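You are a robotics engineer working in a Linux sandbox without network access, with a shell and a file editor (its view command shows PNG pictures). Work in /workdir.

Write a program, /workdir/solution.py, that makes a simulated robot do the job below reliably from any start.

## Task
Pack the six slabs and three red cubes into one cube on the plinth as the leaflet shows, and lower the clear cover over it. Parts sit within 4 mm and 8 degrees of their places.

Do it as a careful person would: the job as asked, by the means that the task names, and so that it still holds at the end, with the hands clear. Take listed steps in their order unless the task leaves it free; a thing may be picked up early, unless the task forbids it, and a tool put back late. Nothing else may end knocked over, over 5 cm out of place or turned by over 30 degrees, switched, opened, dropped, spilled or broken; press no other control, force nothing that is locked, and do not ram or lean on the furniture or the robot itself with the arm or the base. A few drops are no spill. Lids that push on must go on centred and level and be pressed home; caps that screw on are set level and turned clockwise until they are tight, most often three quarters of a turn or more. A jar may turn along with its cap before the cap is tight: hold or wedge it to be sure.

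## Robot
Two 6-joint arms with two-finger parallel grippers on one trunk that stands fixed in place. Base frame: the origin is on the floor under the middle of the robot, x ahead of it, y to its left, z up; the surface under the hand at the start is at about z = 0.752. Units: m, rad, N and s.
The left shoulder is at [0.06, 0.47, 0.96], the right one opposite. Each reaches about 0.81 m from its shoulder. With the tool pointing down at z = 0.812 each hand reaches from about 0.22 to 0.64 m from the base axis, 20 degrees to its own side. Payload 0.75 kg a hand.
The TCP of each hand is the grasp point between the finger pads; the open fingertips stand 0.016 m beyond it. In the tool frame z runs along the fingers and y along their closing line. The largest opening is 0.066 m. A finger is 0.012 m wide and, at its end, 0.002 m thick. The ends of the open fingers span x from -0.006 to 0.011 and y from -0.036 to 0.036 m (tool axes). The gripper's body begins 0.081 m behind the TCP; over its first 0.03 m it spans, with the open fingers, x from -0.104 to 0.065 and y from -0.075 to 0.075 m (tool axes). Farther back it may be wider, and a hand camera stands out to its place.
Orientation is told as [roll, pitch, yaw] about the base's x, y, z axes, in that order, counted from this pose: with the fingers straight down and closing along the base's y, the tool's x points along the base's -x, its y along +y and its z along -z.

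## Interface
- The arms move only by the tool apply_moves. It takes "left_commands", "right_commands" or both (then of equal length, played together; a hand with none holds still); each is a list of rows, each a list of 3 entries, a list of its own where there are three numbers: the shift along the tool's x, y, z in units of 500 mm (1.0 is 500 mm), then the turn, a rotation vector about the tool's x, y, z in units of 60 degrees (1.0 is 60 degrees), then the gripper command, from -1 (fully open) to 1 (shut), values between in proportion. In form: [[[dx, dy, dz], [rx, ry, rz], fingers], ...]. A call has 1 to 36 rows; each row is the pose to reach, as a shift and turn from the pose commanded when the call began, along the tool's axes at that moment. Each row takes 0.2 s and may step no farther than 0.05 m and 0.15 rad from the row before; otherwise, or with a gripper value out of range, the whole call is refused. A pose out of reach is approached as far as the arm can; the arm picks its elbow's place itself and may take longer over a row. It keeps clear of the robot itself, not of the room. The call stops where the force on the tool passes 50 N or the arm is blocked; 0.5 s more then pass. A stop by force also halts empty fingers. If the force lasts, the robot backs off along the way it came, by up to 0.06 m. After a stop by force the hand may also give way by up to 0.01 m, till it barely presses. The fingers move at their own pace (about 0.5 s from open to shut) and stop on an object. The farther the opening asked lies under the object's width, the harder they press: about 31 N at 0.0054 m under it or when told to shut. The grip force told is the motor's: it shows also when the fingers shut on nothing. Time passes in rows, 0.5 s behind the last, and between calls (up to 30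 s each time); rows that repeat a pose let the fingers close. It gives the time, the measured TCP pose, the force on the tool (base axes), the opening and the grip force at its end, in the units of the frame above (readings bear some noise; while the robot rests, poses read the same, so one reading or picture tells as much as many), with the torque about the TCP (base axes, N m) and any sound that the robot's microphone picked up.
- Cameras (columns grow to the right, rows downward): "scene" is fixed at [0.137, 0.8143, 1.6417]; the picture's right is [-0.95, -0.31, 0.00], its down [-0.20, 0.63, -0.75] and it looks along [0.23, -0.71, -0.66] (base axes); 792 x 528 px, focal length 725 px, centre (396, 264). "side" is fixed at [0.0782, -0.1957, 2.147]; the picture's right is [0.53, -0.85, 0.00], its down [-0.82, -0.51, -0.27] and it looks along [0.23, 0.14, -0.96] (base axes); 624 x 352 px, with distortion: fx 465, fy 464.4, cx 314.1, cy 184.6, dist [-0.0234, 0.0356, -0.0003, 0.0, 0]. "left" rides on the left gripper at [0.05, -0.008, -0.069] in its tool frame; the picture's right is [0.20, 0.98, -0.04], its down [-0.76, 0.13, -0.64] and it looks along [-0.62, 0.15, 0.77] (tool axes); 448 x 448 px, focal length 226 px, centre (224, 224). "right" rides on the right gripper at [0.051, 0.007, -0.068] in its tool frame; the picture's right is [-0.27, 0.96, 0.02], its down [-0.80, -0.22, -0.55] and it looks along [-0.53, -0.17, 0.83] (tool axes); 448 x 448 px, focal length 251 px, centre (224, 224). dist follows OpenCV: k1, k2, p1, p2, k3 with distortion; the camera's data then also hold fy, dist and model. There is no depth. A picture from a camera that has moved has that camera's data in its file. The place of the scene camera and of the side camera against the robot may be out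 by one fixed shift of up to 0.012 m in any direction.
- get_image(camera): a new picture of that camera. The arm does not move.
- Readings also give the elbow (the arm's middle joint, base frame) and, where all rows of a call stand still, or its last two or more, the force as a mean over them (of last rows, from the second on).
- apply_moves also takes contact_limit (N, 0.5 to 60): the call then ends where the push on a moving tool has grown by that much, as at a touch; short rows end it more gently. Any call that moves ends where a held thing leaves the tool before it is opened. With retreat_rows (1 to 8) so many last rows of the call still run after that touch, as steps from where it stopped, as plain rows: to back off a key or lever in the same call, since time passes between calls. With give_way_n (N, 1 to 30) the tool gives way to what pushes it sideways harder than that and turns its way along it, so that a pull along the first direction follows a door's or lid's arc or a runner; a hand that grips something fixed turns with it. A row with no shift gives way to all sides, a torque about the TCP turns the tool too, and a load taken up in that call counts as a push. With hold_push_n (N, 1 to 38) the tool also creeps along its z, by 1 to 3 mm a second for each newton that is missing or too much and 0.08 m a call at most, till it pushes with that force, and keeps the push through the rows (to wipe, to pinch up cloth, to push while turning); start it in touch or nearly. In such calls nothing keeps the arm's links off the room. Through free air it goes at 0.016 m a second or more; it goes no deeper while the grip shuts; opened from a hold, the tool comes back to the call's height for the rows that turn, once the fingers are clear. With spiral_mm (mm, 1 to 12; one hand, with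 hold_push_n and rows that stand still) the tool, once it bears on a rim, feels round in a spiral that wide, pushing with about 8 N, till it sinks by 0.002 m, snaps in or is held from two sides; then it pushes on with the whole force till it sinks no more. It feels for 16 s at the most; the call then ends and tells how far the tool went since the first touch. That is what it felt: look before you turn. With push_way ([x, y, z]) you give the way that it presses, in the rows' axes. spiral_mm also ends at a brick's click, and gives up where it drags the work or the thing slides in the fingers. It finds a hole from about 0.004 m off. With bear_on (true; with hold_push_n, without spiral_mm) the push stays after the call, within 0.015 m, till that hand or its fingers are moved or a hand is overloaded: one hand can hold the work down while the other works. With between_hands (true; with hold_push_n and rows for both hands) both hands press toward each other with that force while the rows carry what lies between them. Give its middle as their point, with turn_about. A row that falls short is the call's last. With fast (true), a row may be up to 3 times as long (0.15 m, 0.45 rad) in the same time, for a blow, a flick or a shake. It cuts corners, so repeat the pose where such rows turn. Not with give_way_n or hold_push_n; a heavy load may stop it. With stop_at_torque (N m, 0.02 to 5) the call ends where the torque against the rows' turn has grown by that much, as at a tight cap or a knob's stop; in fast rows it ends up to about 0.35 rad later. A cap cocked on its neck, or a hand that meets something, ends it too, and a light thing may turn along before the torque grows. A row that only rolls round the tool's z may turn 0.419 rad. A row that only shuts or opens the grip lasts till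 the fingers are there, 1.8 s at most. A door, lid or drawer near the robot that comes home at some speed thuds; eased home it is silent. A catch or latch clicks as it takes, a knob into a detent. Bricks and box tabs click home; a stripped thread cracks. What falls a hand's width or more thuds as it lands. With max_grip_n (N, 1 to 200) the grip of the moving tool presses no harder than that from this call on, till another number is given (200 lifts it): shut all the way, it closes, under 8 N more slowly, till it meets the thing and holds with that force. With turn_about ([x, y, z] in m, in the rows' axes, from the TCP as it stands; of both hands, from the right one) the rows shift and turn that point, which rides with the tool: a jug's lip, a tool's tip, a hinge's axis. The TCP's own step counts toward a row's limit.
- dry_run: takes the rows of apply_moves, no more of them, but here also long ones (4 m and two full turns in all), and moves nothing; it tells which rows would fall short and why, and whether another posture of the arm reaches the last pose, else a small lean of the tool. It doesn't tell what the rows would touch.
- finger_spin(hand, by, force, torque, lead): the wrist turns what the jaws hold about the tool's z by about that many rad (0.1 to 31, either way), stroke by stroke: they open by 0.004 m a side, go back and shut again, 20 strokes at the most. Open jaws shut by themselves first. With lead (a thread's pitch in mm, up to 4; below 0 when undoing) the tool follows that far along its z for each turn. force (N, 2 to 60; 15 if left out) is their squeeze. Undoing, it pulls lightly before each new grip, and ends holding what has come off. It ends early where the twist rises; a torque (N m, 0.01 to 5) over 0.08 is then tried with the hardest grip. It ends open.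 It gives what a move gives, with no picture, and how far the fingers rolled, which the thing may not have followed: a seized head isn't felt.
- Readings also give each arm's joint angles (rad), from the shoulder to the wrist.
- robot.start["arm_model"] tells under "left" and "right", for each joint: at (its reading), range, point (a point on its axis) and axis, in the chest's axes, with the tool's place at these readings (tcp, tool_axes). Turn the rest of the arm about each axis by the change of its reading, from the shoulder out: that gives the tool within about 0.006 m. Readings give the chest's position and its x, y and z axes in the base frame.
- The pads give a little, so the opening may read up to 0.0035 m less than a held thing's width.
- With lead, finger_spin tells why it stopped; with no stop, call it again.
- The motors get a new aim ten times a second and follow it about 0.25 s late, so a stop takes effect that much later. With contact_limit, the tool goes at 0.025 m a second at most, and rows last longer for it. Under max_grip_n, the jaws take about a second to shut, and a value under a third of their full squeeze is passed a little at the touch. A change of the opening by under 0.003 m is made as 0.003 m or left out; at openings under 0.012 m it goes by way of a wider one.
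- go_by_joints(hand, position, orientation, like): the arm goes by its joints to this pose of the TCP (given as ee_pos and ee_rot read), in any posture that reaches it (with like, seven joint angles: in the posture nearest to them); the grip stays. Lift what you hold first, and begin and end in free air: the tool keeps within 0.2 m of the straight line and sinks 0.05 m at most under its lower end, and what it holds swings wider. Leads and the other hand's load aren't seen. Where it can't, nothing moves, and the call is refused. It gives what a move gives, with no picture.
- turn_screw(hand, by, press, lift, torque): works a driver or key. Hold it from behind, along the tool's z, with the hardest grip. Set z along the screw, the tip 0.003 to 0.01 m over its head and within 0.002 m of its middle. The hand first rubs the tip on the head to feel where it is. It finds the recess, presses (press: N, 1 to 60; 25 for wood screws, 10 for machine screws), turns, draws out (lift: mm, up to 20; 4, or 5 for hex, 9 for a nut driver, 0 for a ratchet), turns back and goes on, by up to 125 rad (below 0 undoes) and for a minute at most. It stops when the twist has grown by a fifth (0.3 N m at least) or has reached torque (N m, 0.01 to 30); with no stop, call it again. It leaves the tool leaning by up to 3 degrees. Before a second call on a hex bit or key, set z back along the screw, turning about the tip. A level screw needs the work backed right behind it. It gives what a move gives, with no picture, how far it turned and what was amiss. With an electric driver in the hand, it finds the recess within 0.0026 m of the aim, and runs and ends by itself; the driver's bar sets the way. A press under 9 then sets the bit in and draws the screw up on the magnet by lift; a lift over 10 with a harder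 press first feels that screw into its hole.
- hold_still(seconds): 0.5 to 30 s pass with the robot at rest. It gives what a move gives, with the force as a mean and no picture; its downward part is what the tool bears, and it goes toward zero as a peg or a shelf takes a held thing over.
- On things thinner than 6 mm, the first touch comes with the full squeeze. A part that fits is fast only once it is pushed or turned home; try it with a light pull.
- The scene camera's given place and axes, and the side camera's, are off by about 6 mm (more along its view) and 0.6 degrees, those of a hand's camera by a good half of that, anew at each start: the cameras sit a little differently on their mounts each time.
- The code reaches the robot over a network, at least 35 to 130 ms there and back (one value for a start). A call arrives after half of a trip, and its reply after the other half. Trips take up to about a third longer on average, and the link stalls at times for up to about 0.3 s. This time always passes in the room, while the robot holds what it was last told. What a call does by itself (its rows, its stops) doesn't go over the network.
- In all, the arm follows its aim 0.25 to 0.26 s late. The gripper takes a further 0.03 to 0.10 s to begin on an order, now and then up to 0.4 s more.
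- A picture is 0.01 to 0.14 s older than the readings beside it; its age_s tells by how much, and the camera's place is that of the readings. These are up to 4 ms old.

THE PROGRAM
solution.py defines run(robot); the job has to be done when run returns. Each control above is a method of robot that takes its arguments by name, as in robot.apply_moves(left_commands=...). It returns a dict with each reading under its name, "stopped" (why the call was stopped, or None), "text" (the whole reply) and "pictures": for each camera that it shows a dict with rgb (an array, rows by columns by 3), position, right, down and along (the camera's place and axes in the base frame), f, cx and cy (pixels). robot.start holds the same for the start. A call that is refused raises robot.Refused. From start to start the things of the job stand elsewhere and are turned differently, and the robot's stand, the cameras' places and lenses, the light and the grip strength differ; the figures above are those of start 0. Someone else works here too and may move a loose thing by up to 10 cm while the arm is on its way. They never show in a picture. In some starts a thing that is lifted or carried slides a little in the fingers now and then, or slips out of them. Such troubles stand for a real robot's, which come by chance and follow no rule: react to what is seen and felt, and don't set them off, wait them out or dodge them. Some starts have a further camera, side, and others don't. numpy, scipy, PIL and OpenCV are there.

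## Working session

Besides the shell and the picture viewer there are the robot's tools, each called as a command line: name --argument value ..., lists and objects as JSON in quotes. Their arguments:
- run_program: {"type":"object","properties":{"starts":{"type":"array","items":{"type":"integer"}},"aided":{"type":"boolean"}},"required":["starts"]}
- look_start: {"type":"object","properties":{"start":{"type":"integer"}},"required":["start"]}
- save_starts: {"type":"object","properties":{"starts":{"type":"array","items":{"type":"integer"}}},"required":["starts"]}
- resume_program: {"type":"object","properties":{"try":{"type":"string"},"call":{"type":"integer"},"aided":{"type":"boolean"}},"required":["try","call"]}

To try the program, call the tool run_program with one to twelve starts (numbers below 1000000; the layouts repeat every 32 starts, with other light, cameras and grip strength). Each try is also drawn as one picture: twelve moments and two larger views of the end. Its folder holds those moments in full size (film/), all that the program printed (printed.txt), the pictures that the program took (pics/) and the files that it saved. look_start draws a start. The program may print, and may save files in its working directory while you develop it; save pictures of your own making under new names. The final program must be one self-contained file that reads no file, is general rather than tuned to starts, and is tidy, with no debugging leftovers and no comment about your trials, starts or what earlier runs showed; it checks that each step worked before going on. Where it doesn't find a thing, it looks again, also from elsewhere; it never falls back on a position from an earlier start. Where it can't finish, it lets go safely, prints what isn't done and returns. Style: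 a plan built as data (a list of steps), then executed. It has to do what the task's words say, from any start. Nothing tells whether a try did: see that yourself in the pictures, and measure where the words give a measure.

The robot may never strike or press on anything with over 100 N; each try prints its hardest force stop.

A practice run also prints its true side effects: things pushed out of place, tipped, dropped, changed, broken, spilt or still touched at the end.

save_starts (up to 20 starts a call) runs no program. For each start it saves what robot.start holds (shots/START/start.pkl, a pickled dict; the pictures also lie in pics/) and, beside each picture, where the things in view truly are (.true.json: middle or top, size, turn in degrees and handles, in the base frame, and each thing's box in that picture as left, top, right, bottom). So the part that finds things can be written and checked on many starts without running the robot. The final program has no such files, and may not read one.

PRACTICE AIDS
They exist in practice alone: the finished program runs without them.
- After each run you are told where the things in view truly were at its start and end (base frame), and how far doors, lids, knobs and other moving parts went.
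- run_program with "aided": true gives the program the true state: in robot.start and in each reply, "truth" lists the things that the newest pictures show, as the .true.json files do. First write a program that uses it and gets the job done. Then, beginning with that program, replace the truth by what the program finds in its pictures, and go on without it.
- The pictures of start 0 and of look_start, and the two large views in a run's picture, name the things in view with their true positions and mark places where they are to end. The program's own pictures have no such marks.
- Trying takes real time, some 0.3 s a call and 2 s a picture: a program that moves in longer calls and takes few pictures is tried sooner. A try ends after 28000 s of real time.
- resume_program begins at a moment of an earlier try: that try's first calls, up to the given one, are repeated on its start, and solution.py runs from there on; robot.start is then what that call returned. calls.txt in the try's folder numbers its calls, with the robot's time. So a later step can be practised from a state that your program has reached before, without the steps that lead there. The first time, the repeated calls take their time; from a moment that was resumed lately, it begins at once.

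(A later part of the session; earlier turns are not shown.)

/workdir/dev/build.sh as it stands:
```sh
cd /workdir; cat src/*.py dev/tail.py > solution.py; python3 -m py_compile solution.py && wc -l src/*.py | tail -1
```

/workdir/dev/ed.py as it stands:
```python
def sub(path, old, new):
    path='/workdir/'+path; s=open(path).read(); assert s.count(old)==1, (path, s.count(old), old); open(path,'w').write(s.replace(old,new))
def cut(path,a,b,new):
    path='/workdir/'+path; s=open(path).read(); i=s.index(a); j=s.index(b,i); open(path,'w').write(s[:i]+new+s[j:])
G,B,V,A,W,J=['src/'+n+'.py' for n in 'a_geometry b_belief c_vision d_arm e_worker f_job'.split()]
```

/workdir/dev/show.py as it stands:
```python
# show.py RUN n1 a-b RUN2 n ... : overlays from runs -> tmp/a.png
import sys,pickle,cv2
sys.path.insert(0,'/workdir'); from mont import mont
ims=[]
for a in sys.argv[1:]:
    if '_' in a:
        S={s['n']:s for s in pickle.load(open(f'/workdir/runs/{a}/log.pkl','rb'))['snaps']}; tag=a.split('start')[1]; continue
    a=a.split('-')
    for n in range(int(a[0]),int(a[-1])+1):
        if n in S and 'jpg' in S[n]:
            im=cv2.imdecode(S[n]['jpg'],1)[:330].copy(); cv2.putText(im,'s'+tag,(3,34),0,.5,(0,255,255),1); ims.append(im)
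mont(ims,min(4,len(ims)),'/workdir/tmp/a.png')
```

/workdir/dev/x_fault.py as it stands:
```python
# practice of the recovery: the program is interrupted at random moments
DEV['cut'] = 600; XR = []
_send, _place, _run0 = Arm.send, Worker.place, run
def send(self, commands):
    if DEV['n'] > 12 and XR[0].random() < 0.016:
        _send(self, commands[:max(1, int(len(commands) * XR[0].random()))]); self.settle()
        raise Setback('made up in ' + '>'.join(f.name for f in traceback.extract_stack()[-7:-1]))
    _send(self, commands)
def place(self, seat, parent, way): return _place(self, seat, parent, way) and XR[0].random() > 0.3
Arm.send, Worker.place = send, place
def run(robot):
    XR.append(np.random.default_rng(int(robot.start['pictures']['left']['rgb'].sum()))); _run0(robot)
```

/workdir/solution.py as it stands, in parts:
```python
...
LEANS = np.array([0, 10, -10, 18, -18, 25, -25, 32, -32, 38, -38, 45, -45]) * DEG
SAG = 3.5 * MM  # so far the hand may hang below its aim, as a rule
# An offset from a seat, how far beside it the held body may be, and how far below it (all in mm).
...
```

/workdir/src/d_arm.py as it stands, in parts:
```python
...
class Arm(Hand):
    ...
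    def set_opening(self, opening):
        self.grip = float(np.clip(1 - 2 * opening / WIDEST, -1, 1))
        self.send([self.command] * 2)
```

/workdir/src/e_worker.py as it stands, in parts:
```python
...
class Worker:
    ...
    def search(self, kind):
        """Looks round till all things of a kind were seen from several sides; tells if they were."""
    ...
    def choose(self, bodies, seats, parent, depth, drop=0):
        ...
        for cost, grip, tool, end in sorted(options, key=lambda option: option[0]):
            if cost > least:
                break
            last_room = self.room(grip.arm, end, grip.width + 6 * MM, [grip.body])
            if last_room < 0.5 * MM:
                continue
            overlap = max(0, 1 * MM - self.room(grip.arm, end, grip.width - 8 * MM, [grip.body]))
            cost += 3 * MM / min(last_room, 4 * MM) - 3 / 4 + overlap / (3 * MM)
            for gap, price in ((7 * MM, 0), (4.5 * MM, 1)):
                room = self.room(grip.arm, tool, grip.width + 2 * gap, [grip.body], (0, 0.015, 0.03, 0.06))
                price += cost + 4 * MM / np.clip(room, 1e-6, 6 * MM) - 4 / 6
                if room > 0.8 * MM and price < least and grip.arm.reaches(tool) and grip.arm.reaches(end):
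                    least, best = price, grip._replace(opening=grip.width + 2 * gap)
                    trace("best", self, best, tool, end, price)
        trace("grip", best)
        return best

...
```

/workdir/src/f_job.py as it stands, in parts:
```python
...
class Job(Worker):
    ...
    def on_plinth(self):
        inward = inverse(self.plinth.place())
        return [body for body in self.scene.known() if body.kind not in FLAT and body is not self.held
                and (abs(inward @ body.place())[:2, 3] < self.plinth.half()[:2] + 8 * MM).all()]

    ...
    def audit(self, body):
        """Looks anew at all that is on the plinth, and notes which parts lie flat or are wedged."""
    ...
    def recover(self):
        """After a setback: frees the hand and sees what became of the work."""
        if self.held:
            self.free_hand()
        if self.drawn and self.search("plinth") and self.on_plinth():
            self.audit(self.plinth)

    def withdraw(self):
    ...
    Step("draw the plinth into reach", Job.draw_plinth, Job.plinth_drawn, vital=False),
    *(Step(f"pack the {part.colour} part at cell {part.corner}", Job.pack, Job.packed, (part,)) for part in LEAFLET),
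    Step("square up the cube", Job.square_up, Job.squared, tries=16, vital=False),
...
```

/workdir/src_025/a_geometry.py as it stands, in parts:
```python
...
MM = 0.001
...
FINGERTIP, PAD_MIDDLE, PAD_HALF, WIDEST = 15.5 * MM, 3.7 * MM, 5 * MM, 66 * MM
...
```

run_program --starts '[243,245,271,294,296,272,276,301]' --aided true

```text
start 243: the program ran to its end; ended at 1394 s after 1071 calls; force stops 0; side effects: none; picture: runs/029_start243/film.png
truly, at the start (base frame, m): cube puzzle plinth middle [0.49, -0.107, 0.756], turned -86.0 degrees; cream slab middle [0.44, -0.283, 0.767], turned -74.0 degrees; red cube middle [0.649, 0.124, 0.767], turned -32.0 degrees; red cube middle [0.425, 0.135, 0.756], turned -137.0 degrees; green slab middle [0.554, 0.155, 0.779], turned -63.0 degrees; blue slab middle [0.612, 0.102, 0.779], turned 35.0 degrees; cream slab middle [0.435, -0.362, 0.767], turned 99.0 degrees; green slab middle [0.593, 0.015, 0.779], turned 154.0 degrees; blue slab middle [0.519, 0.114, 0.779], turned 162.0 degrees; red cube middle [0.5, 0.182, 0.767], turned 117.0 degrees; clear cover middle [0.526, -0.262, 0.806], turned -175.0 degrees; purple small triangle middle [0.493, 0.69, 0.749], turned -13.0 degrees; yellow square middle [0.486, 0.615, 0.749], turned -53.0 degrees; teal small triangle middle [0.488, 0.54, 0.748], turned -83.0 degrees; blue large triangle middle [0.598, 0.694, 0.749], turned -90.0 degrees; purple parts board middle [0.513, -0.292, 0.75], turned -83.0 degrees
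truly, at the end (base frame, m): cube puzzle plinth middle [0.463, -0.099, 0.756], turned -86.0 degrees; cream slab middle [0.452, -0.089, 0.824], turned 4.0 degrees; red cube middle [0.487, -0.074, 0.824], turned -86.0 degrees; red cube middle [0.465, -0.1, 0.8], turned 94.0 degrees; green slab middle [0.473, -0.075, 0.788], turned -176.0 degrees; blue slab middle [0.489, -0.11, 0.812], turned -176.0 degrees; cream slab middle [0.476, -0.111, 0.776], turned -86.0 degrees; green slab middle [0.455, -0.125, 0.812], turned -176.0 degrees; blue slab middle [0.438, -0.09, 0.788], turned -176.0 degrees; red cube middle [0.441, -0.126, 0.776], turned -86.0 degrees; clear cover middle [0.464, -0.102, 0.819], turned -86.0 degrees; zigzag cube piece middle [0.486, 0.444, 0.755], turned -65.0 degrees; small corner cube piece middle [0.478, 0.351, 0.754], turned -91.0 degrees; cherry puzzle frame middle [0.535, -0.474, 0.781], turned -10.0 degrees; teal small triangle middle [0.488, 0.54, 0.748], turned -83.0 degrees; upper cherry bar middle [0.534, -0.478, 0.769], turned 35.0 degrees
done 385 519MB The cube is packed and covered.

start 245: the program ran to its end; ended at 1329 s after 961 calls; force stops 0; side effects: none; picture: runs/029_start245/film.png
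truly, at the start (base frame, m): cube puzzle plinth middle [0.5, 0.036, 0.759], turned 77.0 degrees; cream slab middle [0.398, -0.053, 0.77], turned -137.0 degrees; red cube middle [0.384, 0.35, 0.759], turned -146.0 degrees; red cube middle [0.434, 0.212, 0.77], turned -47.0 degrees; green slab middle [0.488, 0.308, 0.782], turned -168.0 degrees; blue slab middle [0.547, 0.273, 0.782], turned -141.0 degrees; cream slab middle [0.365, -0.124, 0.77], turned -34.0 degrees; green slab middle [0.547, 0.205, 0.782], turned 53.0 degrees; blue slab middle [0.502, 0.25, 0.782], turned 87.0 degrees; red cube middle [0.434, 0.32, 0.77], turned -83.0 degrees; clear cover middle [0.459, -0.151, 0.807], turned 177.0 degrees; purple parts board middle [0.442, -0.136, 0.753], turned -117.0 degrees; ell-shaped cube piece middle [0.437, 0.409, 0.777], turned -19.0 degrees; purple parts board middle [0.488, 0.257, 0.753], turned -107.0 degrees; left-screw cube piece middle [0.513, 0.398, 0.767], turned 135.0 degrees; cherry puzzle frame middle [0.484, -0.324, 0.783], turned -9.0 degrees
truly, at the end (base frame, m): 
truly, parts that move: timer dial turns from 0 (shut) to 355 (open) degrees: 0 at the start, 0 to 0 on the way, 0 at the end; sliding lid of the secret box slides from 0 (shut) to 68 (open) mm: 0 at the start, 0 to 0 on the way, 0 at the end
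done 328 468MB The cube is packed and covered.

start 271: the program ran to its end; ended at 1092 s after 882 calls; force stops 0; side effects: none; picture: runs/029_start271/film.png
truly, at the start (base frame, m): 
truly, at the end (base frame, m): 
truly, parts that move: sliding lid of the secret box slides from 0 (shut) to 71 (open) mm: 0 at the start, 0 to 0 on the way, 0 at the end
done 320 438MB The cube is packed and covered.

start 294: the program ran to its end; ended at 2172 s after 1429 calls; force stops 0; side effects: none; picture: runs/029_start294/film.png
truly, at the start (base frame, m): 
truly, at the end (base frame, m): 
done 474 636MB Not done: centre the cover

start 296: the program ran to its end; ended at 1319 s after 1024 calls; force stops 0; side effects: none; picture: runs/029_start296/film.png
truly, at the start (base frame, m): cube puzzle plinth middle [0.531, -0.034, 0.753], turned -3.0 degrees; cream slab middle [0.556, -0.189, 0.764], turned -99.0 degrees; red cube middle [0.44, 0.201, 0.764], turned -89.0 degrees; red cube middle [0.438, 0.101, 0.764], turned 50.0 degrees; green slab middle [0.59, 0.199, 0.776], turned -14.0 degrees; blue slab middle [0.417, 0.221, 0.764], turned -18.0 degrees; cream slab middle [0.441, -0.208, 0.764], turned 10.0 degrees; green slab middle [0.556, 0.067, 0.776], turned 143.0 degrees; blue slab middle [0.522, 0.169, 0.776], turned -8.0 degrees; red cube middle [0.489, 0.107, 0.764], turned 27.0 degrees; clear cover middle [0.525, -0.289, 0.8], turned -41.0 degrees; ell-shaped cube piece middle [0.465, 0.297, 0.752], turned -51.0 degrees; purple parts board middle [0.529, 0.15, 0.748], turned -99.0 degrees; small corner cube piece middle [0.463, 0.38, 0.752], turned -102.0 degrees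; left-screw cube piece middle [0.559, 0.288, 0.762], turned 125.0 degrees; purple parts board middle [0.51, -0.225, 0.748], turned -113.0 degrees
truly, at the end (base frame, m): 
done 358 483MB The cube is packed and covered.

start 272: the program ran to its end; ended at 3262 s after 1880 calls; force stops 0; side effects: none; picture: runs/029_start272/film.png
truly, at the start (base frame, m): cube puzzle plinth middle [0.511, 0.015, 0.756], turned 78.0 degrees; cream slab middle [0.461, -0.149, 0.767], turned -30.0 degrees; red cube middle [0.414, 0.288, 0.767], turned -5.0 degrees; red cube middle [0.618, 0.202, 0.756], turned -143.0 degrees; green slab middle [0.534, 0.239, 0.778], turned 85.0 degrees; blue slab middle [0.401, 0.206, 0.778], turned 7.0 degrees; cream slab middle [0.462, -0.23, 0.767], turned -150.0 degrees; green slab middle [0.566, 0.14, 0.778], turned -45.0 degrees; blue slab middle [0.47, 0.217, 0.778], turned 4.0 degrees; red cube middle [0.48, 0.111, 0.756], turned 152.0 degrees; clear cover middle [0.564, -0.163, 0.803], turned 92.0 degrees; purple parts board middle [0.501, 0.212, 0.75], turned -99.0 degrees; ell-shaped cube piece middle [0.461, 0.368, 0.754], turned -67.0 degrees; left-screw cube piece middle [0.543, 0.352, 0.763], turned 88.0 degrees; purple parts board middle [0.53, -0.165, 0.75], turned -77.0 degrees; small corner cube piece middle [0.413, 0.438, 0.755], turned -84.0 degrees
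truly, at the end (base frame, m): cube puzzle plinth middle [0.343, 0.015, 0.756], turned 77.0 degrees; cream slab middle [0.351, 0.002, 0.774], turned 166.0 degrees; red cube middle [0.347, 0.032, 0.797], turned 166.0 degrees; red cube middle [0.395, 0.106, 0.756], turned -6.0 degrees; green slab middle [0.364, 0.053, 0.781], turned -14.0 degrees; blue slab middle [0.369, 0.13, 0.767], turned 116.0 degrees; cream slab middle [0.369, 0.207, 0.756], turned 72.0 degrees; green slab middle [0.325, 0.01, 0.807], turned 167.0 degrees; blue slab middle [0.371, 0.036, 0.81], turned -15.0 degrees; red cube middle [0.318, 0.005, 0.774], turned -103.0 degrees; clear cover middle [0.262, -0.292, 0.783], turned -85.0 degrees; purple parts board middle [0.501, 0.212, 0.75], turned -99.0 degrees; purple parts board middle [0.53, -0.165, 0.75], turned -77.0 degrees; code card middle [0.533, -0.531, 0.746], turned -78.0 degrees; cherry puzzle frame middle [0.587, -0.365, 0.782], turned -2.0 degrees; upper cherry bar middle [0.586, -0.369, 0.77], turned 43.0 degrees
done 601 788MB KeyboardInterrupt: dev cut

start 276: the program ran to its end; ended at 1442 s after 1101 calls; force stops 0; side effects: none; picture: runs/029_start276/film.png
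truly, at the start (base frame, m): 
truly, at the end (base frame, m): 
done 388 532MB The cube is packed and covered.

start 301: the program ran to its end; ended at 1223 s after 914 calls; force stops 0; side effects: none; picture: runs/029_start301/film.png
truly, at the start (base frame, m): 
truly, at the end (base frame, m): 
done 328 459MB The cube is packed and covered.
```

```bash
cd /workdir && grep -c Traceback runs/029_*/trace.txt | tr '\n' ' '; echo; for s in 243 245 271 296 276 301; do echo "$s: $(grep Setback runs/029_start$s/trace.txt | grep -v 'made up' | sed 's/Setback in//; s/pack the //; s/ part at cell//' | cut -c1-70 | tr '\n' ';')"; done; for s in 294 272; do echo == $s; grep -n -e Setback -e STEP -e 'no grip' runs/029_start$s/trace.txt | sed "s/Setback in '[^']*'/  SB/; s/pack the //; s/ part at cell//; s/ k [01].*//; s/.*>attempt>/  made up /" | cut -c1-90 | tail -42 | tr '\n' '|'; echo; done
```

```text
runs/029_start243/trace.txt:0 runs/029_start245/trace.txt:0 runs/029_start271/trace.txt:0 runs/029_start272/trace.txt:1 runs/029_start276/trace.txt:0 runs/029_start294/trace.txt:0 runs/029_start296/trace.txt:0 runs/029_start301/trace.txt:0 
243:  'cream (0, 1, 2)': the part caught on something;
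245:  'cream (1, 0, 0)': the part caught on something; 'green (1, 2, 0)': the part caught on something; 'green (0, 0, 1)': stopped in row 3 (left hand): the held thing left ; 'green (0, 0, 1)': stopped in row 6 (left hand): the held thing left ;
271: 
296:  'red (1, 1, 1)': the red thing is no longer where it was; 'lower the cover over the cube': the cover caught on something;
276:  'cream (0, 1, 2)': the cream thing is no longer where it was; 'cream (0, 1, 2)': the part caught on something;
301:  'cream (0, 1, 2)': the cream thing is no longer where it was; 'green (0, 0, 1)': the part caught on something; 'green (0, 0, 1)': stopped in row 5 (left hand): the held thing left ;
== 294
318:  SB: made up in <genexpr>>place>place>sits_well>move>run|319:STEP blue (0, 1, 0) call 525|359:STEP cream (0, 1, 2) call 591|383:STEP green (0, 0, 1) call 626|384:  no grip|401:STEP green (0, 0, 1) call 656|  made up pack>take>set_opening|405:STEP green (0, 0, 1) call 661|436:STEP blue (2, 0, 1) call 703|466:STEP red (2, 2, 2) call 743|475:  SB: stopped in row 9 (left hand): the held thing left the tool; the commanded pose i|476:STEP red (2, 2, 2) call 755|538:STEP red (2, 2, 2) call 848|539:  no grip|540:  no grip|541:  SB: there is no way to take the red thing|542:STEP red (2, 2, 2) call 848|548:  no grip|549:  no grip|550:  SB: there is no way to take the red thing|551:STEP red (2, 2, 2) call 855|588:STEP square up the cube call 902|599:STEP square up the cube call 921|608:STEP square up the cube call 939|609:STEP square up the cube call 939|618:STEP lower the cover over the cube call 955|627:  SB: stopped in row 6 (right hand): the held thing left the tool; the commanded pose |628:STEP lower the cover over the cube call 969|658:  SB: made up in lower_cover><genexpr>>place>place>steer>trim|659:STEP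 square up the cube call 1020|672:STEP square up the cube call 1042|681:STEP lower the cover over the cube call 1059|729:STEP push the plinth back to where it stood call 1118|740:STEP push the plinth back to where it stood call 1136|749:STEP push the plinth back to where it stood call 1153|758:STEP push the plinth back to where it stood call 1172|767:STEP centre the cover call 1192|  made up centre_cover>take>set_opening|775:STEP centre the cover call 1205|786:  SB: the work is not where it was|787:STEP centre the cover call 1221|854:  SB: the work is not where it was|
== 272
55:STEP red (0, 0, 0) call 125|89:STEP red (1, 1, 1) call 173|126:STEP green (1, 2, 0) call 218|152:STEP blue (0, 1, 0) call 256|176:STEP cream (0, 1, 2) call 291|198:STEP green (0, 0, 1) call 321|199:  no grip|201:  SB: made up in set_aside>take>use>travel>move>run|202:STEP green (0, 0, 1) call 323|208:  no grip|225:STEP green (0, 0, 1) call 360|252:  SB: made up in audit>inspect>look_at>travel>move>run|253:STEP blue (2, 0, 1) call 398|266:  SB: made up in place>place>sits_well>travel>move>run|267:STEP blue (2, 0, 1) call 416|  made up pack>take>move>run|289:STEP blue (2, 0, 1) call 456|335:STEP red (2, 2, 2) call 513|394:STEP square up the cube call 583|403:STEP lower the cover over the cube call 600|409:  SB: the work is not where it was|410:STEP lower the cover over the cube call 609|436:  SB: made up in lower_cover><genexpr>>place>place>steer>trim|437:STEP lower the cover over the cube call 649|445:  SB: made up in recover>free_hand>set_down>let_go>move>run|446:STEP lower the cover over the cube call 664|  made up lower_cover>take>set_opening|463:STEP lower the cover over the cube call 693|521:  SB: made up in find_all>search>look_at>travel>move>run|522:STEP blue (0, 1, 0) call 877|591:  SB: made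 up in find_all>search>look_at>travel>move>run|592:STEP red (0, 0, 0) call 1090|658:  SB: a green thing is not to be found|659:STEP red (0, 0, 0) call 1294|684:  SB: made up in find_all>search>look_at>travel>move>run|685:STEP red (0, 0, 0) call 1367|726:  SB: made up in find_all>search>use>travel>move>run|727:STEP red (1, 1, 1) call 1494|793:  SB: a green thing is not to be found|794:STEP red (1, 1, 1) call 1700|812:  SB: made up in find_all>search>look_at>travel>move>run|813:STEP red (0, 0, 0) call 1749|
```

```bash
cd /workdir && sed -n '767,800p;838,860p' runs/029_start294/trace.txt | cut -c1-150; echo ======; sed -n '403,412p;428,470p' runs/029_start272/trace.txt | cut -c1-170
```

```text
STEP centre the cover call 1192 k 1.035
  grip left cover [465.3 64.5 810.8] lean 10 10 w [24.4 38.4] cost 0.4
   #400 c1198 l k13 bl7/8 gr5/8 co5/9 cr6/8 re9/9 bo2/9 bo3/9
   #401 c1201 l k13 bl7/9 gr3/9 co4/9 cr4/9 re9/9 bo2/9 bo3/9
      miss [0.9 0.5 0.6] [-0.3 0.3 0.3]
   #402 c1203 l k13 bl6/9 gr2/9 co4/9 cr2/9 re9/8 bo1/9 bo2/9
      miss [0.4 -0.5 2.9] [-0.4 0.0 0.2]
Setback in 'centre the cover': made up in run>run>attempt>centre_cover>take>set_opening
STEP centre the cover call 1205 k 1.035
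   #403 c1209 l k13 bl7/5 gr7/0 co4/2 cr7/3 re4/4 bo2/7 bo3/9 | bl7/5 bo2/7 bo3/9 | bo2/7 bo3/9 | AGAIN plinth 0.73/0.00>0.00/0
   #404 c1211 l k13 bl4/0 gr4/2 pl2/0 co6/3 cr5/5 re7/2 bo7/8 | bo7/8 | AGAIN plinth 0.89/0.00>0.00/0
   #405 c1213 l k13 bl4/1 gr5/0 co7/1 cr7/1 re5/4 bo2/7 bo5/8 | bo2/7 bo5/8 | AGAIN plinth 0.75/0.00>0.00/0
  SEEN [461.8 62.9] cr[0.3 -1.0 1.0] y0 t0 re[0.5 -0.5 0.2] y-0 t0 re[-0.0 0.0 0.0] y0 t0 gr[0.0 0.4 0.6] y0 t0 bl[0.3 -1.1 0.7] y-0 t0 cr[1.4 0.8 0.8
  TRUE [457.0 56.0] cr[0.9 -0.8 -0.7] y0 t0 re[-0.9 -3.7 4.3] y9 t38 re[-17.9 -6.5 2.5] y7 t10 re[2.6 19.1 -1.5] y-20 t-25 bl[-19.8 -12.7 14.9] y5 t38
  grip left cover [465.5 65.0 810.7] lean 10 -10 w [24.4 38.4] cost 0.1
   #406 c1216 l k13 bl2/0 gr4/2 pl1/0 co6/2 cr3/1 re4/0 bo4/8 bo4/8 | bo4/7 bo4/8 | AGAIN plinth 0.67/0.00>0.00/0
   #407 c1219 l k13 bl2/0 gr5/1 pl0/7 co5/1 cr4/1 re3/1 bo3/7 bo2/5 | pl0/6 bo3/7
   #408 c1220 l k13 bl2/4 gr5/1 pl0/8 co5/1 cr6/0 re3/0 bo3/7 bo2/7 | pl0/8 bo3/7 bo2/7
   #409 c1221 l k13 bl2/5 gr6/2 pl0/8 co5/1 cr8/0 re3/0 bo3/7 bo2/8 | pl0/8 bo3/7 bo2/8
Setback in 'centre the cover': the work is not where it was
STEP centre the cover call 1221 k 1.035
   #410 c1225 l k13 bl3/2 gr4/3 pl0/4 co6/2 cr7/2 re6/2 bo3/7 bo2/8 | bo3/7 bo2/8 | AGAIN plinth 0.73/0.00>0.00/0
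   #411 c1228 l k12 bl4/2 gr4/0 co6/1 cr5/6 re5/2 bo3/7 bo4/8 | cr7/4 bo3/7 bo4/8 | bo3/7 bo4/8
   #412 c1231 l k12 bl2/1 gr2/1 co3/1 cr7/3 re6/5 bo8/9 | bo8/9
   #413 c1234 l k12 bl4/1 gr7/1 co7/1 cr7/1 re3/2 bo2/6 bo4/8 | bo2/6 bo4/8
   #414 c1237 l k12 bl4/2 gr4/1 co4/2 cr2/0 re5/3 bo8/8 | bo8/8
   #415 c1240 l k12 bl1/1 gr3/1 co6/1 cr3/2 re4/3 bo7/9 bo1/7 | bo7/9 bo1/7
   #416 c1243 l k12 bl2/2 gr5/2 co4/2 cr8/4 re5/2 bo7/8 | bo7/8
   #417 c1246 l k12 gr2/2 co3/2 cr1/1 bo8/9 | bo8/9
   #418 c1249 l k12 bl1/1 gr2/2 co7/1 cr3/4 re5/3 bo4/9 bo7/8 | bo4/9 bo7/8
   #419 c1252 l k12 bl4/3 gr4/1 co4/1 cr6/4 re6/3 bo5/8 bo2/7 | bo5/8 bo2/7
   #420 c1256 l k12 bl4/2 gr9/1 co3/2 cr6/1 bo0/8 bo3/9 | bo1/8 bo3/9
   #421 c1260 l k12 bo1/9 bo3/9
   #422 c1263 l k12 bl3/3 co1/2 bo7/9 | bo7/9
   #460 c1390 l k12 bl2/1 gr3/0 co5/1 cr3/2 re2/3 bo8/9 bo0/7 | bo8/9 bo0/7
   #461 c1393 l k12 bo5/9
   #462 c1396 l k12 gr2/2 co6/1 re3/0 bo7/9 bo4/6 | bo7/9 bo4/6
   #463 c1399 l k12 bl4/2 gr4/2 co5/2 cr7/1 re5/3 bo3/7 bo5/8 | bo3/7 bo5/8
   #464 c1402 l k12 bl4/1 gr5/0 co5/1 cr5/0 bo8/8 | bo8/8
   #465 c1405 l k12 bl7/1 gr2/2 co6/1 cr0/0 re7/1 bo6/9 bo3/9 | bo6/9 bo3/9
   #466 c1408 l k12 co0/0 bo9/9 | bo9/9
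   #467 c1411 l k12 gr3/1 co5/1 cr4/5 re4/1 bo5/8 bo1/8 | bo5/8 bo1/8
   #468 c1414 l k12 bl7/3 gr8/2 co6/1 cr5/1 re5/3 re2/1 bo8/9 | bo8/9
   #469 c1417 l k12 bo6/8 bo1/9
   #470 c1420 l k12 co0/1 bo3/9 | bo3/9
  grip left cover [462.6 64.8 810.7] lean 10 -10 w [24.4 38.4] cost 0.1
   #471 c1423 l k12 bl2/0 gr3/1 co6/2 cr3/2 re5/1 bo2/8 bo6/9 | bo2/8 bo6/9
   #472 c1426 l k12 bl1/2 gr3/3 co6/2 cr5/2 re6/1 bo1/6 bo4/6 | bo1/6 bo4/6
   #473 c1427 l k12 bl1/2 gr3/1 co6/1 cr3/2 re4/1 bo1/6 bo4/8 | bo1/6 bo5/8
   #474 c1428 l k12 bl1/1 gr3/2 co6/2 cr6/2 re5/0 bo1/6 bo4/7 | bo1/6 bo5/7
Setback in 'centre the cover': the work is not where it was
Not done: centre the cover
======
STEP lower the cover over the cube call 600 k 0.924
  grip right cover [568.6 -171.5 792.5] lean 10 -10 w [21.8 35.8] cost 0.4
   #208 c604 r k13 co9/9 bo3/9
   #209 c607 r k13 co8/1 bo3/8 | bo3/8 | AGAIN cover 0.83/0.00>0.00/0
   #210 c608 r k13 co8/1 bo3/8 | bo3/8 | AGAIN cover 0.83/0.00>0.00/0
   #211 c609 r k13 co8/1 bo3/8 | bo3/8 | AGAIN cover 0.83/0.00>0.00/0
Setback in 'lower the cover over the cube': the work is not where it was
STEP lower the cover over the cube call 609 k 0.924
   #212 c613 r k13 bl6/9 gr10/9 pl2/9 co3/1 cr9/9 re6/9 bo5/9 bo2/9 | bl6/9 gr10/9 pl2/9 cr9/9 re6/9 bo5/9 bo2/9
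   #213 c615 r k13 bl7/9 gr10/9 pl3/9 cr7/9 re7/9 bo6/9
   #223 c642 r k13 bl3/9 gr3/5 pl3/9 cr6/9 re5/9 bo5/9 | bl2/9 pl3/9 cr6/9 re5/9 bo5/9
   hold cover 0.92>0.92 [ 0.8  0.2  2.8 -0.3 -0.   0.1]
   #224 c644 r k13 bl2/9 gr2/9 pl3/9 cr6/9 re5/9 bo4/9
      miss [-0.7 0.8 2.1] [0.2 -0.1 0.2] held [12.2 -0.6 62.6] [-9.6 0.1]
   #225 c646 r k13 bl2/9 gr2/9 pl2/9 cr6/9 re5/9 bo4/9
      miss [-0.7 1.0 0.1] [0.2 -0.1 -0.1] held [12.2 -0.6 62.6] [-9.6 0.1]
   #226 c647 r k13 bl2/9 gr2/9 pl2/9 cr6/9 re5/9 bo4/9
      miss [-0.6 1.1 -3.7] [0.2 -0.0 -0.1] held [12.2 -0.6 62.6] [-9.6 0.1]
Setback in 'lower the cover over the cube': made up in lower_cover><genexpr>>place>place>steer>trim
STEP lower the cover over the cube call 649 k 0.924
   #227 c653 r k13 bo3/9
   #228 c655 r k13 bo3/9
   hold cover 0.48>0.97 [-0.6 -0.1  6.3  0.1 -1.4  0.1]
   #229 c657 r k13 bo2/8
      miss [0.3 -1.1 -0.5] [-0.2 0.2 -0.2] held [11.5 -0.6 68.9] [-8.1 0.2]
   #230 c659 r k13 bo1/9
      miss [0.7 -1.1 -1.3] [-0.2 0.1 -0.4] held [11.5 -0.6 68.9] [-8.1 0.2]
Setback in 'lower the cover over the cube': made up in recover>free_hand>set_down>let_go>move>run
STEP lower the cover over the cube call 664 k 0.924
   #231 c668 r k13 bl7/9 gr7/9 pl2/9 cr10/9 re9/9 bo0/9 bo8/9
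   #232 c670 r k13 bl6/9 gr10/7 pl2/9 cr9/9 re6/9 bo4/9 bo3/9
   #233 c672 r k13 bl7/9 gr10/8 pl4/9 cr7/9 re7/9 bo6/9
  SEEN [349.5 10.7] cr[0.3 0.3 0.6] y-0 t1 re[0.7 -0.4 0.2] y0 t0 re[-0.0 -0.0 0.0] y0 t0 gr[0.2 0.4 0.4] y0 t0 bl[0.5 -0.0 0.3] y-0 t0 cr[-0.8 0.8 0.6] y0 t0 gr[-0.7 0.4
  TRUE [343.0 15.0] cr[0.4 1.4 -0.5] y0 t0 re[0.7 -0.2 -0.5] y0 t0 re[-0.2 1.0 0.4] y0 t0 gr[1.0 1.1 0.4] y0 t0 bl[0.1 0.2 0.4] y0 t0 cr[0.1 0.8 0.2] y0 t0 gr[-0.5 1.0 0.
   #234 c675 r k13 bl10/9 gr8/9 pl5/9 co10/9 cr5/9 cr6/9 re4/9 bo4/7 bo3/9
   #235 c677 r k13 co10/8 bo9/9
   #236 c680 r k13 co10/8 bo9/9
   #237 c682 r k13 bl10/9 gr8/9 pl5/9 co10/8 cr5/9 cr6/9 re4/9 bo4/7 bo3/9
  grip right cover [311.1 -270.6 781.8] lean 10 -10 w [21.8 35.8] cost 0.1
   #238 c685 r k13 co9/9
   #239 c688 r k13 co8/9
      miss [-1.4 -0.4 -1.6] [-0.3 0.4 -0.2]
   #240 c690 r k13 co7/9
      miss [-0.9 -0.7 -1.1] [-0.2 0.3 -0.1]
Setback in 'lower the cover over the cube': made up in run>run>attempt>lower_cover>take>set_opening
STEP lower the cover over the cube call 693 k 0.924
   #241 c697 r k13 bl10/5 gr7/5 pl4/6 cr9/3 re10/5 bo0/8 | bl10/5 gr7/2 pl4/8 re10/5 bo0/8 | pl4/8 bo0/8 | AGAIN blue 1.00/0.00>0.00/0 | AGAIN green 0.78/0.00>0.00/0 | AG
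   #242 c699 r k13 bl10/4 gr10/4 pl3/9 cr9/1 re7/4 bo3/9 | pl3/9 bo3/9 | AGAIN blue 0.98/0.00>0.79/3 | AGAIN green 1.00/0.00>0.00/0 | AGAIN cream 1.00/0.00>0.81/4 | AGAIN
   #243 c701 r k13 bl3/3 bl8/6 gr1/2 gr9/3 pl4/7 cr2/9 cr9/7 re7/4 bo9/9 bo4/9 | bl8/6 pl4/7 cr2/9 cr10/7 bo9/9 bo4/9 | AGAIN blue 0.33/0.00>0.00/0 | AGAIN green 0.96/0.0
  SEEN [349.2 10.8] cr[0.3 0.2 0.5] y-0 t1 re[0.6 -0.4 0.1] y0 t0 re[0.0 -0.0 0.0] y-0 t0 gr[0.2 0.4 0.4] y0 t0 bl[0.5 -0.0 0.3] y-0 t0
  TRUE [343.0 15.0] cr[0.4 1.4 -0.5] y0 t0 re[0.7 -0.2 -0.5] y0 t0 re[-0.2 1.0 0.4] y0 t0 gr[1.0 1.1 0.4] y0 t0 bl[0.1 0.2 0.4] y0 t0 cr[0.1 0.8 0.2] y0 t0 gr[-0.5 1.0 0.
   #244 c704 r k13 bl3/5 bl8/6 gr1/2 gr9/1 pl4/8 cr2/9 cr9/6 re7/4 bo10/9 bo4/9 | bl3/5 bl7/6 pl4/8 cr2/9 cr10/7 bo10/9 bo4/9 | bl7/6 pl4/8 cr2/9 cr10/7 bo10/9 bo4/9 | AG
   #245 c707 r k12 bl5/4 bl6/3 gr1/4 pl5/8 cr10/4 re6/2 bo10/9 bo3/9 | pl5/8 bo10/9 bo3/9 | AGAIN blue 0.55/0.00>0.00/0 | AGAIN blue 0.60/0.00>0.73/5 | AGAIN cream 1.00/0
```

```bash
cd /workdir && sed -n '466,590p' runs/029_start294/trace.txt | grep -v '^      miss' | sed -E 's/ (bl|gr|cr|re|bo|pl|co)[0-9]+\/[0-9]+//g' | cut -c1-210 | grep -v -E '^   #[0-9]+ c[0-9]+ [lr] k13[ |]*$'
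```

```text
STEP pack the red part at cell (2, 2, 2) call 743 k 1.036
  grip left red [502.7 309.9 770.5] lean 10 10 w [24.5 38.5] cost 0.1
  gripped [24.5 23.3]
   stopped stopped in row 9 (left hand): the held thing left the tool; the commanded pose is now the measured one
Setback in 'pack the red part at cell (2, 2, 2)': stopped in row 9 (left hand): the held thing left the tool; the commanded pose is now the measured one
STEP pack the red part at cell (2, 2, 2) call 755 k 1.036
  SEEN [353.6 5.9] cr[0.3 -0.7 1.0] y-0 t0 re[0.7 -0.3 0.3] y-0 t0 re[1.4 -0.5 0.4] y-0 t0 gr[0.0 -0.8 0.6] y0 t0 bl[0.1 -0.8 0.7] y-0 t0 cr[-0.4 -1.6 0.8] y-1 t0 gr[-0.3 -2.1 0.1] y-0 t0 bl[0.5 -0.6 0.4] y-0 t
  TRUE [350.0 -1.0] cr[0.4 -1.3 -0.7] y-1 t0 re[0.6 -0.9 -0.7] y-0 t0 re[1.3 -0.6 -0.6] y-1 t0 gr[0.7 -0.6 -0.2] y-34 t0 bl[0.3 -1.5 -0.2] y-0 t0 cr[0.2 -0.6 -0.5] y-1 t0 gr[0.9 -1.0 -1.0] y-9 t0 bl[0.3 -0.4 -1
   #256 c767 l k13 | | AGAIN red 1.00/0.00>0.00/0
   #257 c769 l k13 | | AGAIN red 1.00/0.00>0.00/0
   #258 c771 l k13 | | AGAIN red 1.00/0.00>0.00/0
   #259 c774 l k12
   #260 c777 l k12 | F:red10/82/7 | F:red10/76/6
   #261 c780 l k12 | F:red10/75/6
   #262 c783 l k12 | F:red6/99/5
   #263 c786 l k13 | AGAIN green 0.68/0.69>0.81/4 | F:red10/96/5 | P1.0,0.16,7 | F:red10/99/6 | P1.0,0.16,4 | P1.0,0.16,10 | P1.0,0.16,11 | P1.0,0.16,6 | F:red10/99/7 | P1.0,0.16,8 | P1.0,0.17,4 | F:red10/78/5
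  grip left red [403.6 68.0 760.4] lean 10 -10 w [24.4 38.4] cost 0.1
   #268 c799 l k13 | AGAIN green 0.70/0.63>0.72/5
  gripped [24.4 23.3]
   hold red 0.98>0.98 [-0.7  1.4 -0.3 -0.4  0.8 -0.5]
   hold red 0.99>0.99 [ 0.  -0.  -0.1 -0.   0.2  0. ]
   #288 c844 l k13 | | AGAIN red 0.84/0.00>0.92/5
  SEEN [353.0 5.1] cr[0.3 -0.7 1.0] y-0 t0 re[0.7 -0.3 0.3] y-0 t0 re[1.4 -0.5 0.4] y-0 t0 gr[0.1 0.1 0.6] y-0 t0 bl[0.3 -1.2 0.7] y-0 t0 cr[-1.6 -0.8 0.8] y0 t0 gr[-0.1 -1.2 0.3] y-0 t0 bl[0.5 -1.0 0.5] y-1 t0
  TRUE [350.0 -1.0] cr[0.4 -1.3 -0.7] y-1 t0 re[0.6 -0.9 -0.7] y-0 t0 re[1.3 -0.6 -0.6] y-1 t0 gr[0.4 0.3 -0.1] y-45 t0 bl[0.3 -1.5 -0.1] y-0 t0 cr[-0.8 -0.9 -0.4] y0 t0 gr[0.9 -1.0 -1.0] y-2 t0 bl[0.6 -1.4 -1.
STEP pack the red part at cell (2, 2, 2) call 848 k 1.036
  no grip
  no grip
Setback in 'pack the red part at cell (2, 2, 2)': there is no way to take the red thing
STEP pack the red part at cell (2, 2, 2) call 848 k 1.036
  SEEN [353.1 5.3] cr[0.3 -0.7 1.0] y-0 t0 re[0.7 -0.3 0.3] y-0 t0 re[1.4 -0.5 0.4] y-0 t0 gr[0.1 0.2 0.6] y-0 t0 bl[0.3 -1.2 0.7] y-0 t0 cr[-1.6 -0.9 0.9] y0 t0 gr[-0.2 -1.4 0.3] y-0 t0 bl[0.5 -1.3 0.6] y-0 t0
  TRUE [350.0 -1.0] cr[0.4 -1.3 -0.7] y-1 t0 re[0.6 -0.9 -0.7] y-0 t0 re[1.3 -0.6 -0.6] y-1 t0 gr[0.4 0.3 -0.1] y-45 t0 bl[0.3 -1.5 -0.1] y-0 t0 cr[-0.8 -0.9 -0.4] y0 t0 gr[0.8 -1.0 -1.0] y-2 t0 bl[0.6 -1.4 -1.
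  no grip
  no grip
Setback in 'pack the red part at cell (2, 2, 2)': there is no way to take the red thing
STEP pack the red part at cell (2, 2, 2) call 855 k 1.036
   #295 c860 l k13 | AGAIN green 0.69/0.73>0.85/4
  SEEN [353.2 5.3] cr[0.3 -0.7 1.0] y-0 t0 re[0.7 -0.3 0.3] y-0 t0 re[1.4 -0.5 0.4] y-0 t0 gr[0.1 0.3 0.6] y-0 t0 bl[0.3 -1.2 0.7] y-0 t0 cr[-1.6 -1.0 0.9] y0 t0 gr[-0.1 -1.3 0.4] y0 t0 bl[0.5 -1.2 0.6] y-0 t0 
  TRUE [350.0 -1.0] cr[0.4 -1.3 -0.7] y-1 t0 re[0.6 -0.9 -0.7] y-0 t0 re[1.3 -0.6 -0.6] y-1 t0 gr[0.4 0.3 -0.1] y-45 t0 bl[0.3 -1.5 -0.1] y-0 t0 cr[-0.8 -0.9 -0.4] y0 t0 gr[0.8 -1.0 -1.0] y-2 t0 bl[0.7 -1.4 -1.
  grip left red [389.3 23.8 831.1] lean 18 -18 w [24.4 33.4] cost 5.8
  gripped [24.4 23.3]
   hold red 0.99>0.99 [-0.4  1.4 -0.7  1.   0.6 -1.1]
   #306 c886 l k13 | | AGAIN plinth 0.62/0.53>0.73/10
   #307 c887 l k13 | | AGAIN plinth 0.62/0.56>0.75/10
   #310 c898 l k13 | | AGAIN plinth 1.00/0.66>0.81/18 | AGAIN cream 1.00/0.00>1.00/4
   #311 c900 l k13 | AGAIN cover 0.34/0.74>0.91/8
  SEEN [353.3 5.2] cr[0.1 -0.9 1.0] y0 t0 re[0.7 -0.3 0.3] y-0 t0 re[0.0 -0.0 -0.0] y-0 t0 gr[0.0 0.3 0.6] y0 t0 bl[0.3 -1.2 0.7] y-0 t0 cr[-4.6 -0.1 0.8] y5 t0 gr[-0.4 -1.4 0.2] y1 t0 bl[0.6 -1.9 0.6] y-1 t0 r
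  TRUE [350.0 -1.0] cr[0.4 -1.3 -0.7] y-1 t0 re[0.6 -0.9 -0.7] y0 t0 re[1.3 -0.6 -0.6] y-1 t0 gr[0.4 0.3 -0.2] y24 t0 bl[0.3 -1.5 -0.2] y0 t0 cr[-4.2 0.0 -0.5] y4 t0 gr[-0.1 -1.3 -1.0] y26 t0 bl[1.0 -2.3 -1.0] 
STEP square up the cube call 902 k 1.036
   shove left cream [ 4.2 -1.4 -0. ] -4.669279729828259 0.015 [ 60.6 -20.5 -76.9]
```

```bash
cd /workdir && sed -n '505,538p' runs/029_start294/trace.txt | grep -e miss -e hold | cut -c1-100; sed -n '536,537p' runs/029_start294/trace.txt | rev | cut -c1-110 | rev;  cd dev; OPENBLAS_NUM_THREADS=1 python3 show.py 029_start294 275 279 287 288 290 298 302 310
```

```text
      miss [-0.1 0.1 0.9] [-0.0 -0.0 0.1] held [5.7 -0.4 20.7] [-9.9 -0.4]
      miss [-0.5 -0.4 0.0] [-0.3 0.1 -0.2] held [5.7 -0.4 20.7] [-9.9 -0.4]
      miss [-4.8 -2.8 0.6] [-0.4 0.1 -0.2] held [5.7 -0.4 20.7] [-9.9 -0.4]
      miss [-0.6 -2.5 3.0] [-0.5 -0.4 -0.1] held [5.7 -0.4 20.7] [-9.9 -0.4]
      miss [0.2 0.1 3.2] [-0.1 -0.1 0.2] held [5.7 -0.4 20.7] [-9.9 -0.4]
   hold red 0.99>0.99 [ 0.  -0.  -0.1 -0.   0.2  0. ]
      miss [-0.1 0.5 1.7] [-0.3 -0.1 0.4] held [5.7 -0.4 20.6] [-10.0 -0.4]
      miss [-0.2 -0.2 2.7] [-0.3 0.0 -0.0] held [5.7 -0.4 20.6] [-10.0 -0.4]
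      miss [-4.4 -2.3 3.0] [-0.3 0.0 0.0] held [5.7 -0.4 20.6] [-10.0 -0.4]
      miss [-0.6 -0.5 3.9] [-0.2 -0.2 0.0] held [5.7 -0.4 20.6] [-10.0 -0.4]
      miss [1.8 -1.8 3.8] [-0.7 -0.5 0.2] held [5.7 -0.4 20.6] [-10.0 -0.4]
      miss [1.6 -1.5 1.8] [-0.5 -0.3 0.3] held [5.7 -0.4 20.6] [-10.0 -0.4]
      miss [-0.3 1.7 -1.9] [0.4 0.1 0.4] held [5.7 -0.4 20.6] [-10.0 -0.4]
      miss [-0.3 1.5 -1.7] [0.3 0.1 0.5] held [5.7 -0.4 20.6] [-10.0 -0.4]bash: rev: command not found
bash: rev: command not found
```

View /workdir/tmp/a.png

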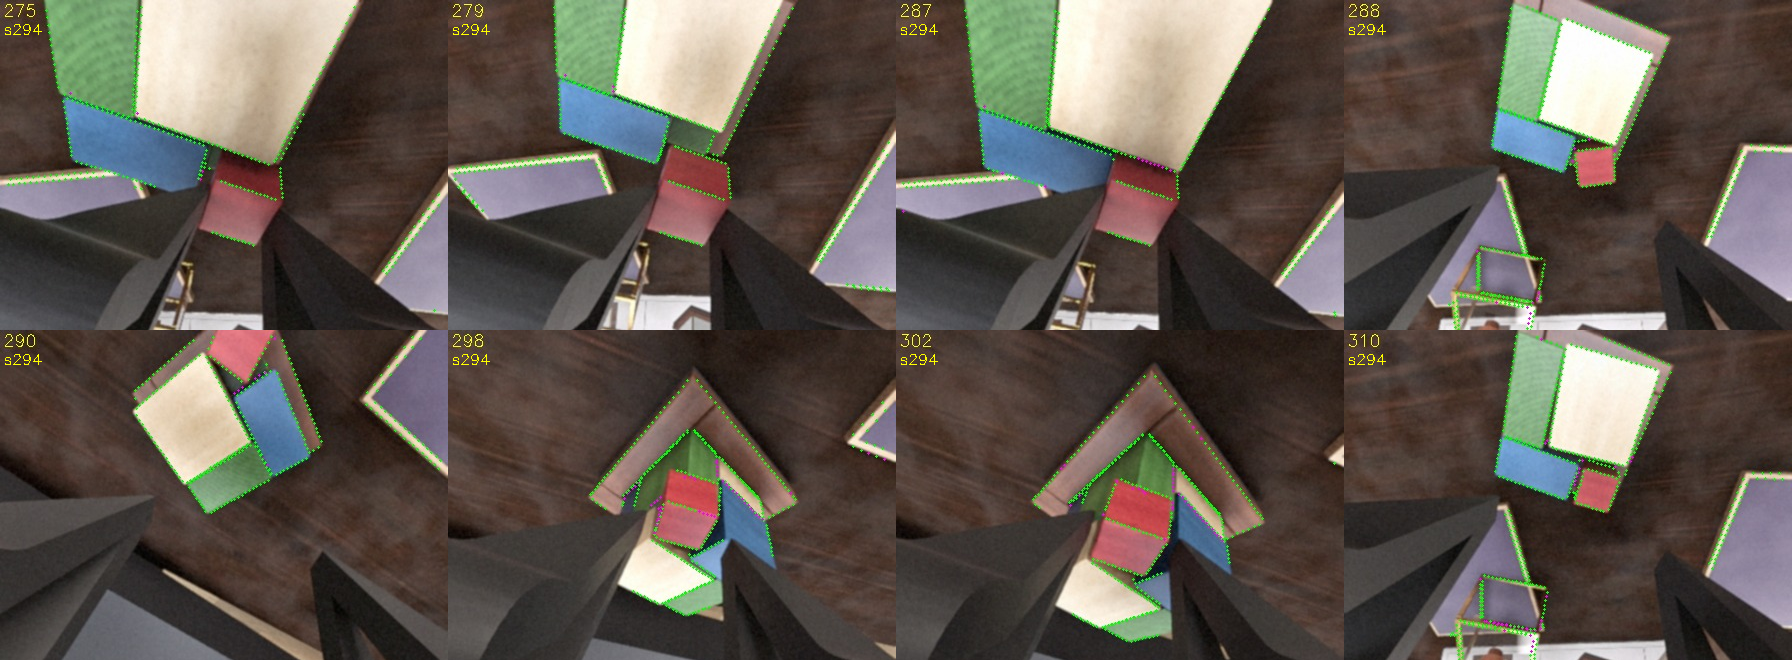

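```bash
cd /workdir && python3 - <<'EOF'
import sys; sys.path.insert(0,'dev')
from ed import *
sub(A,"""        self.grip = float(np.clip(1 - 2 * opening / WIDEST, -1, 1))
        self.send([self.command] * 2)
""","""        \"\"\"A stop may halt the fingers half-way, so the order is then given once more.\"\"\"
        self.grip = float(np.clip(1 - 2 * opening / WIDEST, -1, 1))
        try:
            self.send([self.command] * 2)
        except Setback:
            self.send([self.command] * 2)
""")
sub(W,"((7 * MM, 0), (4.5 * MM, 1))","((7 * MM, 0), (4.5 * MM, 1), (2.5 * MM, 5))")
sub(J,"""        if self.drawn and self.search("plinth") and self.on_plinth():
            self.audit(self.plinth)
""","""        if not self.drawn or not self.search("plinth"):
            self.closed = False
        elif self.on_plinth():
            self.audit(self.plinth)
""")
EOF
bash dev/build.sh; grep -n "self.drawn" src/f_job.py
```

```text
 1884 total
32:        self.calibrated = self.drawn = self.closed = self.centred = False
130:        self.drawn = self.inspect(self.plinth) and norm(twist(self.plinth.place(), route[-1])[:2]) < 15 * MM
133:        return self.drawn
364:        if not self.drawn or not self.search("plinth"):
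```

```bash
cd /workdir && cat runs/02[0-9]_*/trace.txt | grep '^  grip ' | awk '{print int($NF)}' | sort -n | uniq -c | tr '\n' ' '; echo; cat runs/02[0-9]_*/trace.txt | grep '^  grip ' | awk '$NF>5' | cut -c1-100; cat runs/02[0258]_*/trace.txt | grep -c 'no grip'; ls -d runs/02[0258]_* | wc -l
```

```text
    841 0      64 1      46 2     148 3      32 4       1 5       1 6       1 10 
  grip right cover [486.8 -198.4 796.9] lean 45 45 w [24.7 38.7] cost 6.2
  grip right blue [322.5 29.3 786.7] lean 0 0 w [47.7 61.7] cost 10.0
  grip left red [389.3 23.8 831.1] lean 18 -18 w [24.4 33.4] cost 5.8
22
42
```

```bash
cd /workdir && python3 - <<'EOF'
import sys; sys.path.insert(0,'dev')
from ed import *
sub(W,"""            for gap, price in ((7 * MM, 0), (4.5 * MM, 1), (2.5 * MM, 5)):
""","""            for gap, price in GAPS if grip.body.parent is self.scene.plinth else GAPS[:-1]:
""")
sub(W,"""SAG = 3.5 * MM ""","""GAPS = [(7 * MM, 0), (4.5 * MM, 1), (2.5 * MM, 4)]  # beside the open fingers, with prices; the last on the plinth only
SAG = 3.5 * MM """)
EOF
bash dev/build.sh; cat dev/x_fault.py >> solution.py; rm runs/029_*/log.pkl; rm -rf runs/02[789]_*/pics
```

```text
 1885 total
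```

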